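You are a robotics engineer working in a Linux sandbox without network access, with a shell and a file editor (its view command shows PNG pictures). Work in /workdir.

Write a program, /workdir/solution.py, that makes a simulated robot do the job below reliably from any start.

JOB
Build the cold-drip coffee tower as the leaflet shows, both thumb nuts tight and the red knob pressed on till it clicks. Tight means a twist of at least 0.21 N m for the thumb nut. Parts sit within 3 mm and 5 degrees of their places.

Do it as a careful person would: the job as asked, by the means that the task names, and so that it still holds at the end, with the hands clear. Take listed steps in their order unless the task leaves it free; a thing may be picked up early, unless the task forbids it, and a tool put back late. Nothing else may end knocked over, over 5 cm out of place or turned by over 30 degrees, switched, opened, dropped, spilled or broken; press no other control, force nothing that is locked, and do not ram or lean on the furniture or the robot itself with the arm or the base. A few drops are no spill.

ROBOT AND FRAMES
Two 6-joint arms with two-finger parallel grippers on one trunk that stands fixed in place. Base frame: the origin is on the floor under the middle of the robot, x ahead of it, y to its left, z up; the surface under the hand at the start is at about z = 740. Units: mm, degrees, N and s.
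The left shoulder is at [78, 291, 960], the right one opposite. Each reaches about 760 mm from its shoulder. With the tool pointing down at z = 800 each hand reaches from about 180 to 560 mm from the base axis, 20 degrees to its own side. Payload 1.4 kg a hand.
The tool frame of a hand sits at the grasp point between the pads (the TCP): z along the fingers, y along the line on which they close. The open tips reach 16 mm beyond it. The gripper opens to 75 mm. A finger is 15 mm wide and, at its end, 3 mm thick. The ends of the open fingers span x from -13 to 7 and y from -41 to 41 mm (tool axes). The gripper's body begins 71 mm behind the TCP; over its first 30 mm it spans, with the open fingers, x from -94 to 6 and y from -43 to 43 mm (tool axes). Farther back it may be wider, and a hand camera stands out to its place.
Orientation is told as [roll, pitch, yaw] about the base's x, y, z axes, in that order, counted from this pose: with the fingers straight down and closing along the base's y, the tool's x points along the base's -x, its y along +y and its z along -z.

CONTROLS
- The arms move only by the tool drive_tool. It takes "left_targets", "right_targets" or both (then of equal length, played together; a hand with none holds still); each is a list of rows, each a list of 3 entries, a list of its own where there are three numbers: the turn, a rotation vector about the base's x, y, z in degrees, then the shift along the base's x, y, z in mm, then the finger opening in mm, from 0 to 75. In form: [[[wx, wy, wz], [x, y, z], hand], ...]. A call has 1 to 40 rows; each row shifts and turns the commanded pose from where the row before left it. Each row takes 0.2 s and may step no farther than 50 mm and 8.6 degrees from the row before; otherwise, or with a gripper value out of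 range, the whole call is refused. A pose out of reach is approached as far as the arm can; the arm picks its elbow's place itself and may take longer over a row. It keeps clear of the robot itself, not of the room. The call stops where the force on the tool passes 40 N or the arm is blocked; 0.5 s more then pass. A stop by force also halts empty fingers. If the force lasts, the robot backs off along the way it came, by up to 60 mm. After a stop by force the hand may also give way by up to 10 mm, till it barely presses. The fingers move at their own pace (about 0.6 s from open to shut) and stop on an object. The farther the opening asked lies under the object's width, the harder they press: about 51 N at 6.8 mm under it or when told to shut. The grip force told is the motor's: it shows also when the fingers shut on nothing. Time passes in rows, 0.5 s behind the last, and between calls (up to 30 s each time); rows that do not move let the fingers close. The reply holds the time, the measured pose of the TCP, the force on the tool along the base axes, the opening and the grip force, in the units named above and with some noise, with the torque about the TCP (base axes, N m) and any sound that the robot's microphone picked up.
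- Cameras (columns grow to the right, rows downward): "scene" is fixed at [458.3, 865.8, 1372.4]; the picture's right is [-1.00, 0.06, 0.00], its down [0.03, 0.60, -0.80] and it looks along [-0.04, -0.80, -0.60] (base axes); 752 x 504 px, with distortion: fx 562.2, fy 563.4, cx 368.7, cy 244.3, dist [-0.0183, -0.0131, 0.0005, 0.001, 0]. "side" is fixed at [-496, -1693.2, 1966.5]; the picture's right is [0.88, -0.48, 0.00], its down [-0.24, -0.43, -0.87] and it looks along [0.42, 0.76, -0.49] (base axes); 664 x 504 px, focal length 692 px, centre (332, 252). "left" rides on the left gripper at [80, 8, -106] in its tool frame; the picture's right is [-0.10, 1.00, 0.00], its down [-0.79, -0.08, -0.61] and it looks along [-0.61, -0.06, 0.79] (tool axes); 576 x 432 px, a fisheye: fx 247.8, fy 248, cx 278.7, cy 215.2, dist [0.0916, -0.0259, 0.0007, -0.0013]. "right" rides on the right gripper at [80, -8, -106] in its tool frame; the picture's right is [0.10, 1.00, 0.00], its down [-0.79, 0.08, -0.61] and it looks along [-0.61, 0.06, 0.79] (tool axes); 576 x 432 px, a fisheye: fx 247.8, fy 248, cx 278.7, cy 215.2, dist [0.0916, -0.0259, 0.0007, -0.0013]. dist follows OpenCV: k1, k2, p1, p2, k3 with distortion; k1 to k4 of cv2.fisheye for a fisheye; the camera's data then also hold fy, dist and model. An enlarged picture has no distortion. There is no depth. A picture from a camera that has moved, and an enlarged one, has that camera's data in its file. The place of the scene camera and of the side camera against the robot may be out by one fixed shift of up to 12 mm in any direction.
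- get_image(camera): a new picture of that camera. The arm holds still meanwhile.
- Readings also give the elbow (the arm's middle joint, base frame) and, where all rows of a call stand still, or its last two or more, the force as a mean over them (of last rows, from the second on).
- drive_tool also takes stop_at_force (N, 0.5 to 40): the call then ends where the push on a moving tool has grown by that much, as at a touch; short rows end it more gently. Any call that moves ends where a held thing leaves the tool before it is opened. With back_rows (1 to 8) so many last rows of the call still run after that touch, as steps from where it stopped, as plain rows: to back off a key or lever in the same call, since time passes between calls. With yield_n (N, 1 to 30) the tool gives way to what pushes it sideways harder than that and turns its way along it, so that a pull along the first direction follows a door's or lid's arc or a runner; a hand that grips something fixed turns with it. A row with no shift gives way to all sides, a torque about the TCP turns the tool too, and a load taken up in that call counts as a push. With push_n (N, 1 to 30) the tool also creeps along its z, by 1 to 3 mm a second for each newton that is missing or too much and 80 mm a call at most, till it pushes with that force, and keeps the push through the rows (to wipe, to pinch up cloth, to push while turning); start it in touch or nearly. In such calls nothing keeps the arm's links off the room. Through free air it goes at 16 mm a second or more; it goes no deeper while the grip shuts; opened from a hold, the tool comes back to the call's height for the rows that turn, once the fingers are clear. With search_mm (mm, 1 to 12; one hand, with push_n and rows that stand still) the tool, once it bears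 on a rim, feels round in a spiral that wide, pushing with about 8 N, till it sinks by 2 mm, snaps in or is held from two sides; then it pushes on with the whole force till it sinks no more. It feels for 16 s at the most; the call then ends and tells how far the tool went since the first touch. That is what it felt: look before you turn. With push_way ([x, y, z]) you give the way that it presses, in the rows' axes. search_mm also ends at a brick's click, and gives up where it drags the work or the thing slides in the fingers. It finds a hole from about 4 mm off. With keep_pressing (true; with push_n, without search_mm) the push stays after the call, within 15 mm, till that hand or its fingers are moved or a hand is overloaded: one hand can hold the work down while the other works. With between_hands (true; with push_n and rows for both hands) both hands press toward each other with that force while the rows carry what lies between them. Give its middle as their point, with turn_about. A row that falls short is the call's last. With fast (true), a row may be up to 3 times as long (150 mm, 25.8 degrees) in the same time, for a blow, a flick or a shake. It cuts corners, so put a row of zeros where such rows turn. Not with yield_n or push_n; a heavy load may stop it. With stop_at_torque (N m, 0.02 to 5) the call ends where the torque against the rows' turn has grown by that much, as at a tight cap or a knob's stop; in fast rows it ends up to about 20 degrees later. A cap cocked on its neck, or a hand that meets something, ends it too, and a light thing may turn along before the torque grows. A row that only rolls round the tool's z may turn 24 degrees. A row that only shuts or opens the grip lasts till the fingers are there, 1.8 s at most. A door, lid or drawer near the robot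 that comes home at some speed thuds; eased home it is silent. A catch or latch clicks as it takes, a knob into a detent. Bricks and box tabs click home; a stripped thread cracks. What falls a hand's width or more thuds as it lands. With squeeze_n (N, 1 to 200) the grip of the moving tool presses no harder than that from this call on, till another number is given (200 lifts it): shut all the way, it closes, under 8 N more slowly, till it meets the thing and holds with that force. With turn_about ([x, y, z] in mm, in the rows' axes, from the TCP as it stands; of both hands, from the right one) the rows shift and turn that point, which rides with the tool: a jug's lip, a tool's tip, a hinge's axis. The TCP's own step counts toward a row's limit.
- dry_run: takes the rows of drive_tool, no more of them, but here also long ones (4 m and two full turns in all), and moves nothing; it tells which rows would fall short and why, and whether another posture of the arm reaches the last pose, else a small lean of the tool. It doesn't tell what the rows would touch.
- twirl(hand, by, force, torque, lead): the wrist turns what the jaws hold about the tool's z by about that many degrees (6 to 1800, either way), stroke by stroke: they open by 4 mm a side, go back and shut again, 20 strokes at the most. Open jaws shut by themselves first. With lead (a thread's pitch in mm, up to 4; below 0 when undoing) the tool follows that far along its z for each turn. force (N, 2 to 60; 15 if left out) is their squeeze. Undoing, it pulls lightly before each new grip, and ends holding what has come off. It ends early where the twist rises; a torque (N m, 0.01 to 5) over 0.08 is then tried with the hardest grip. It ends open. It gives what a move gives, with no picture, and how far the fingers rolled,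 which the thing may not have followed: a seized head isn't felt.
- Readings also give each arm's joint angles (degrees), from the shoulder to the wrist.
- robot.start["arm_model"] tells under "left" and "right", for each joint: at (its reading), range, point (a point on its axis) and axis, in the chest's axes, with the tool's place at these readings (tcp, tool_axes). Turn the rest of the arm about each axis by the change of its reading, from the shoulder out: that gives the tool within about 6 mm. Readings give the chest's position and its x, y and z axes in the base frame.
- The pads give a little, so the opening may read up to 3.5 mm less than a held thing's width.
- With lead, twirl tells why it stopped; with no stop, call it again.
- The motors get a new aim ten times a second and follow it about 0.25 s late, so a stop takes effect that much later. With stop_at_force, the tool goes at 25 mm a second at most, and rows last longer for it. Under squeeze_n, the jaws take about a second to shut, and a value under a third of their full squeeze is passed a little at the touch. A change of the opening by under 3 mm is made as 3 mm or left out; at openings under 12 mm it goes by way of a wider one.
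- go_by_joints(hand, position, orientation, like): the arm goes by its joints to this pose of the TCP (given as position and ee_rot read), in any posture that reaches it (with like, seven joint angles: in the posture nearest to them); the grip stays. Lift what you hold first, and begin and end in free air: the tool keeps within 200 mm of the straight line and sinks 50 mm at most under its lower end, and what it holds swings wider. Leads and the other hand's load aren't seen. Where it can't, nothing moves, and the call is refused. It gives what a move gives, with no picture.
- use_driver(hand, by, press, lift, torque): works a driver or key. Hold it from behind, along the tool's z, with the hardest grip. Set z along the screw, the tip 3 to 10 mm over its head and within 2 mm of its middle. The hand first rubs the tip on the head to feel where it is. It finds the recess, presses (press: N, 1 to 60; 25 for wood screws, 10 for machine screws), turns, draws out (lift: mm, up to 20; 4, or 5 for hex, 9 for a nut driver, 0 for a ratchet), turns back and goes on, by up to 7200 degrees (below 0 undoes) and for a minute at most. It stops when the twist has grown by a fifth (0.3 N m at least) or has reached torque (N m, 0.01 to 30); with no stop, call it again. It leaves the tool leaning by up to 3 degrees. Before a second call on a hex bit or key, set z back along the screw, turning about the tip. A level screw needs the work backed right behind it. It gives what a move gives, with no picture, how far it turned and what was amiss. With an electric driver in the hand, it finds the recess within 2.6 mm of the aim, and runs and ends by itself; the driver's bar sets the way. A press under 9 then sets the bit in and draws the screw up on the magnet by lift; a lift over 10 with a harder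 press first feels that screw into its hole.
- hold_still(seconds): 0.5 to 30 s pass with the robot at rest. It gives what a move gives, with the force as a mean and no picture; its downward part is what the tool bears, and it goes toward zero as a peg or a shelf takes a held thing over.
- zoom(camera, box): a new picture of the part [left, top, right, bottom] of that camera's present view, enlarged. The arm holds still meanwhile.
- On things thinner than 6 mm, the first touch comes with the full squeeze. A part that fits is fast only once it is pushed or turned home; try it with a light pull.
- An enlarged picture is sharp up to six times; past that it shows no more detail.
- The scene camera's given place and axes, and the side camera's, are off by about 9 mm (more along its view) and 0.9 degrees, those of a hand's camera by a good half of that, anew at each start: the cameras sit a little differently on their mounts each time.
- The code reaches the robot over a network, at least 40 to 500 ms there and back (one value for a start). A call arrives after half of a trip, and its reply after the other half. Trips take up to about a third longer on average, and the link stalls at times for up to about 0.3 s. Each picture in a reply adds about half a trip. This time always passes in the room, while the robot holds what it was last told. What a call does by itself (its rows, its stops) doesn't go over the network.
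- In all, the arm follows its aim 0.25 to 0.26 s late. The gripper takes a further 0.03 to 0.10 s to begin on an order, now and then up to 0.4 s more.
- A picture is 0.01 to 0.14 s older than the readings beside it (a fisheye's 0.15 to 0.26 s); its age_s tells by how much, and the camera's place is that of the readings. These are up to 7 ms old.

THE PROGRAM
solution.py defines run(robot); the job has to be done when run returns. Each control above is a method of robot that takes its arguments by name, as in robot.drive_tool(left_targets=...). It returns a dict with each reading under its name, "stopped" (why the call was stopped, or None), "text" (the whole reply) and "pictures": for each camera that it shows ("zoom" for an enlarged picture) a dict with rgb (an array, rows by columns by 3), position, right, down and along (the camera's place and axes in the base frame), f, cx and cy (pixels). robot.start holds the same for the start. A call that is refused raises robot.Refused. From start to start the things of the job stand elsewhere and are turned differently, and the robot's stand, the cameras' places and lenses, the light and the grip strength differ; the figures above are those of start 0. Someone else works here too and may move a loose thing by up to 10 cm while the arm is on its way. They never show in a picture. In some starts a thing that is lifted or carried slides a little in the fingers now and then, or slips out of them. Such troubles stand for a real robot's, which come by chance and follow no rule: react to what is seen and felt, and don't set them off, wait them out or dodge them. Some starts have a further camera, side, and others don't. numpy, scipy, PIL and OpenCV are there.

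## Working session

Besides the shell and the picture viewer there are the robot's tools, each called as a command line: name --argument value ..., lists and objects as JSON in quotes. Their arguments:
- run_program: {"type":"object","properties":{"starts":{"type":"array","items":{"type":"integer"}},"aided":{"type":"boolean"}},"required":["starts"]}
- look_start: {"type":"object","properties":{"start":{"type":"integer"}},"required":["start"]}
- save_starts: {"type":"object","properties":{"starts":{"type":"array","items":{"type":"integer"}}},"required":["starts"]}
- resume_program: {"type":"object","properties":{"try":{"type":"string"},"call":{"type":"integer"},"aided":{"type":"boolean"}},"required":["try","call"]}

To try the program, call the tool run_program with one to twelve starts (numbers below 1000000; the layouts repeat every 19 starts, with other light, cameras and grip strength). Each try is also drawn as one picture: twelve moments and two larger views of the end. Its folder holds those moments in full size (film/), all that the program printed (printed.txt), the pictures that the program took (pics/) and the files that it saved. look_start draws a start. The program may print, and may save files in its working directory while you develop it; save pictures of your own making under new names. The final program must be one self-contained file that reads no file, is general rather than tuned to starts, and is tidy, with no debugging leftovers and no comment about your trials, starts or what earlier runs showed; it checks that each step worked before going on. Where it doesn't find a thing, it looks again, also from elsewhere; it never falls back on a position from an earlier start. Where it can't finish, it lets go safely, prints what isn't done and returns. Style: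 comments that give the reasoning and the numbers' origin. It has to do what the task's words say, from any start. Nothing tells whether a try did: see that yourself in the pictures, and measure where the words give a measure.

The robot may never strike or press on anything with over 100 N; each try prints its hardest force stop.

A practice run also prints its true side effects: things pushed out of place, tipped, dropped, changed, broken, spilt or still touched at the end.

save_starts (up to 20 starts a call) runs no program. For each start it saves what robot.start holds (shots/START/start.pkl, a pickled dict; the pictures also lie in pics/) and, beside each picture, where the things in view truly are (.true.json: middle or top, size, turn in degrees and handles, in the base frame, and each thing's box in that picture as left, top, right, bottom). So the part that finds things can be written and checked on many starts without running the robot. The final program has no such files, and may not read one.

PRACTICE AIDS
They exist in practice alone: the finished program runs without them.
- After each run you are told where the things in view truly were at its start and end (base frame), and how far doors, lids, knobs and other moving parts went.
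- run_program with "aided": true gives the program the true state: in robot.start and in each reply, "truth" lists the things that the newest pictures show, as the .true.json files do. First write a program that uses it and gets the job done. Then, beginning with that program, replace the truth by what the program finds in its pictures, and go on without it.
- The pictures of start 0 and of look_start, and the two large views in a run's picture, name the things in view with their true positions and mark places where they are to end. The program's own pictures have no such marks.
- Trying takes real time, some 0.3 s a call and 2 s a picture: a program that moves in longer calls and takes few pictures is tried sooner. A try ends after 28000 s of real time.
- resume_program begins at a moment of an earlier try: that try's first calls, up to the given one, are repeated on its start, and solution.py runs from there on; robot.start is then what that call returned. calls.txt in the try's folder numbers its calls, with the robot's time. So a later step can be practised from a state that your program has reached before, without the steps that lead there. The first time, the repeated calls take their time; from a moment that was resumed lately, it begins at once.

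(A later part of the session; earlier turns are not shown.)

```bash
cd /workdir && sed -n 2655,2792p solution.py; cmp solution.py runs/057_start1020/solution.py && echo "solution.py is the file that ran on 1020-1029"
```

```text
class Screwing(Fitting):
    """A thumb nut. The strokes are the program's own, as only it knows where the tool's axis truly is."""

    DRIVEN = True
    ENTERED = 2.5
    LEAD = 1.25 / 360   # mm per degree of the M8 thread
    START = 219.5       # the nut drops to this height before its thread takes
    FREE = 1950         # degrees that it surely turns freely, of the 2150 from there to the shelf
    LEAN = 2            # mm; twice as much as the fits may have the hand off the rod
    TIGHT = 0.26        # N m; the task's 0.21 and 0.05 for the error of the readings. From 0.3 on the tower may spin.

    def __init__(self, arm, heading):
        super().__init__(arm, heading)
        room = Room(arm, [self.body], alone=True)

        def possible(heading):
            T = self.hand(heading, self.START)
            return arm.leeway(arm.solve(T)) > 1.2 and abs(arm.solve(T)[5]) < 110 and room.clearance(T, 38) > 2

        # A stroke runs clockwise seen from above, over 150 degrees at the most.
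        first = last = heading
        for _ in range(30):
            first += 5 * (first - last < 150 and possible(first + 5))
            last -= 5 * (first - last < 150 and possible(last - 5))
        self.first, self.span = first, max(first - last, 30)
        self.turned, self.drag, self.twists = 0, [0.03], [0, 0]

    def hand(self, heading, height):
        return self.arm.grip.tool(pose(self.axis(height)), heading)

    def sweep(self, start, end, press=(0, 0, 0), rest=3):
        """Turn the hand about the rod between two points of the stroke. Returns whether nothing stopped it."""
        arm, turns = self.arm, np.linspace(start, end, int(abs(end - start) / 7.5) + 2)
        path = [arm.chain.tool(arm.solve(shifted(self.hand(self.first - turn, self.height()), press)))
                for turn in turns]
        reply = self.cell.drive({arm: between(arm.aim, path[0], 5, 6) + path[1:]}, rest)
        return not reply["stopped"]

    def go_back(self, end, turned):
        """Open at this point of the stroke, having turned so far; return to its beginning and measure the nut."""
        arm, cell = self.arm, self.cell
        height = max(min(self.height(), self.START) - turned * self.LEAD, self.step.foot)
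        self.turned += turned
        arm.held = None
        arm.jaws(38)
        self.body.put(self.base, pose((self.step.x, 0, height)), [0.2, 0.2, 0.5, 0.3, 0.3, 0.1])
        arm.trust()
        self.sweep(end, 0)
        self.base.doubt(0.6, 0.4)
        for each in (cell.other(arm), arm):
            view = cell.closeup(each, self.frame(ROD_TOP, each is not arm))
            if measure_tower(cell, view):
                cell.measure(view, self.body, least=0.5)
        arm.settle(self.hand(self.first, self.height()), tries=2)

    def tight(self):
        """One reading of the twist scatters by 0.03 N m, so the two highest count."""
        return np.mean(sorted(self.twists)[-2:]) >= self.TIGHT

    def stroke(self, squeeze, step, patience):
        """Grip and turn by steps, for so many of them once the twist has come up. Returns whether it did."""
        arm, end, twists = self.arm, 0, [0]
        arm.jaws(0, squeeze_n=squeeze)
        if not arm.holds():
            arm.jaws(38)
            self.body.lose()
            raise Trouble("the nut is not on its rod")
        # A pull of 2 N outward puts the tower's weight on its two near feet, and it then spins at half the twist.
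        # So the tightening hand leans inward. It also rests longer, till the wrist's own friction has died away.
        inward = unit(self.base.pose()[:3, 3] - self.axis(0))
        press, rest = (self.LEAN * inward - (0, 0, 2.5), 8) if squeeze == HARDEST else ((0, 0, -1), 3)
        # A twist that falls again means that the pads slip or the tower spins.
        while end < self.span and patience and twists[-1] > max(twists) - 0.1:
            last, end = end, min(end + step, self.span)
            if not self.sweep(last, end, press, rest):
                break
            twists.append(arm.twist - np.median(self.drag))
            if max(twists) < 0.1:
                self.drag.append(arm.twist)
                continue
            patience -= 1
            if squeeze == HARDEST:
                self.twists.append(twists[-1])
                if self.tight():
                    break
        self.go_back(end, end)
        return max(twists) > 0.1

    def seat(self):
        """Run the nut down and tighten it. On the shelf, its twist grows by 0.017 N m per degree."""
        self.arm.nudge((0, 0, min(self.START - 1 - self.height(), 0)), self.foot(), stop_at_force=6)
        self.post(ROD_TOP, [self.hand(self.first - turn, self.START) for turn in np.linspace(0, self.span, 6)])
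        self.go_back(self.first - self.heading, 0)
        while self.turned < 1.6 * self.FREE:
            # Pads that slip on a seated nut soon walk off it, so the steps are short where it may be home.
            near = self.turned + self.span > self.FREE or self.height() - self.span * self.LEAD < self.step.foot + 1
            if self.stroke(SQUEEZE, 20 if near else self.span, 1) and near:
                break
        for _ in range(5):
            self.stroke(HARDEST, 4, 6)
            if self.tight():
                return
        raise Trouble("the nut does not come tight")

    def let_go(self):
        self.arm.trust()
        self.arm.go(raised(self.arm.pose(), 30), step=10, rest=0)


class Pressing(Fitting):
    """The knob. It slides onto the valve rod freely but for the last 2 mm."""

    DRIVEN = True
    MOST = 33   # N; push fits need 30 at the most, and a call stops at 40

    def __init__(self, arm, heading):
        super().__init__(arm, heading)
        self.since = len(self.cell.sounds)

    def done(self):
        """The click is the proof. From then on the knob must not be lifted, as the valve rod would come along."""
        return any(word in sound for sound in self.cell.sounds[self.since:] for word in ("snap", "click"))

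    def seat(self):
        arm = self.arm
        self.lower(self.step.foot + 3)
        eased = raised(arm.aim, -2.5)
        for _ in range(30):
            if self.done() or arm.force[2] > self.MOST:
                break
            # The soft arm turns part of a push aside, which could tip the tower, so it gives way to that.
            stopped = arm.nudge((*np.clip(0.4 * arm.force[:2], -1.5, 1.5), -2), self.foot(), rest=3)["stopped"]
            if stopped:
                eased = arm.aim
                break
        self.cell.drive({arm: between(arm.aim, eased, 5, 6)})


solution.py is the file that ran on 1020-1029
```

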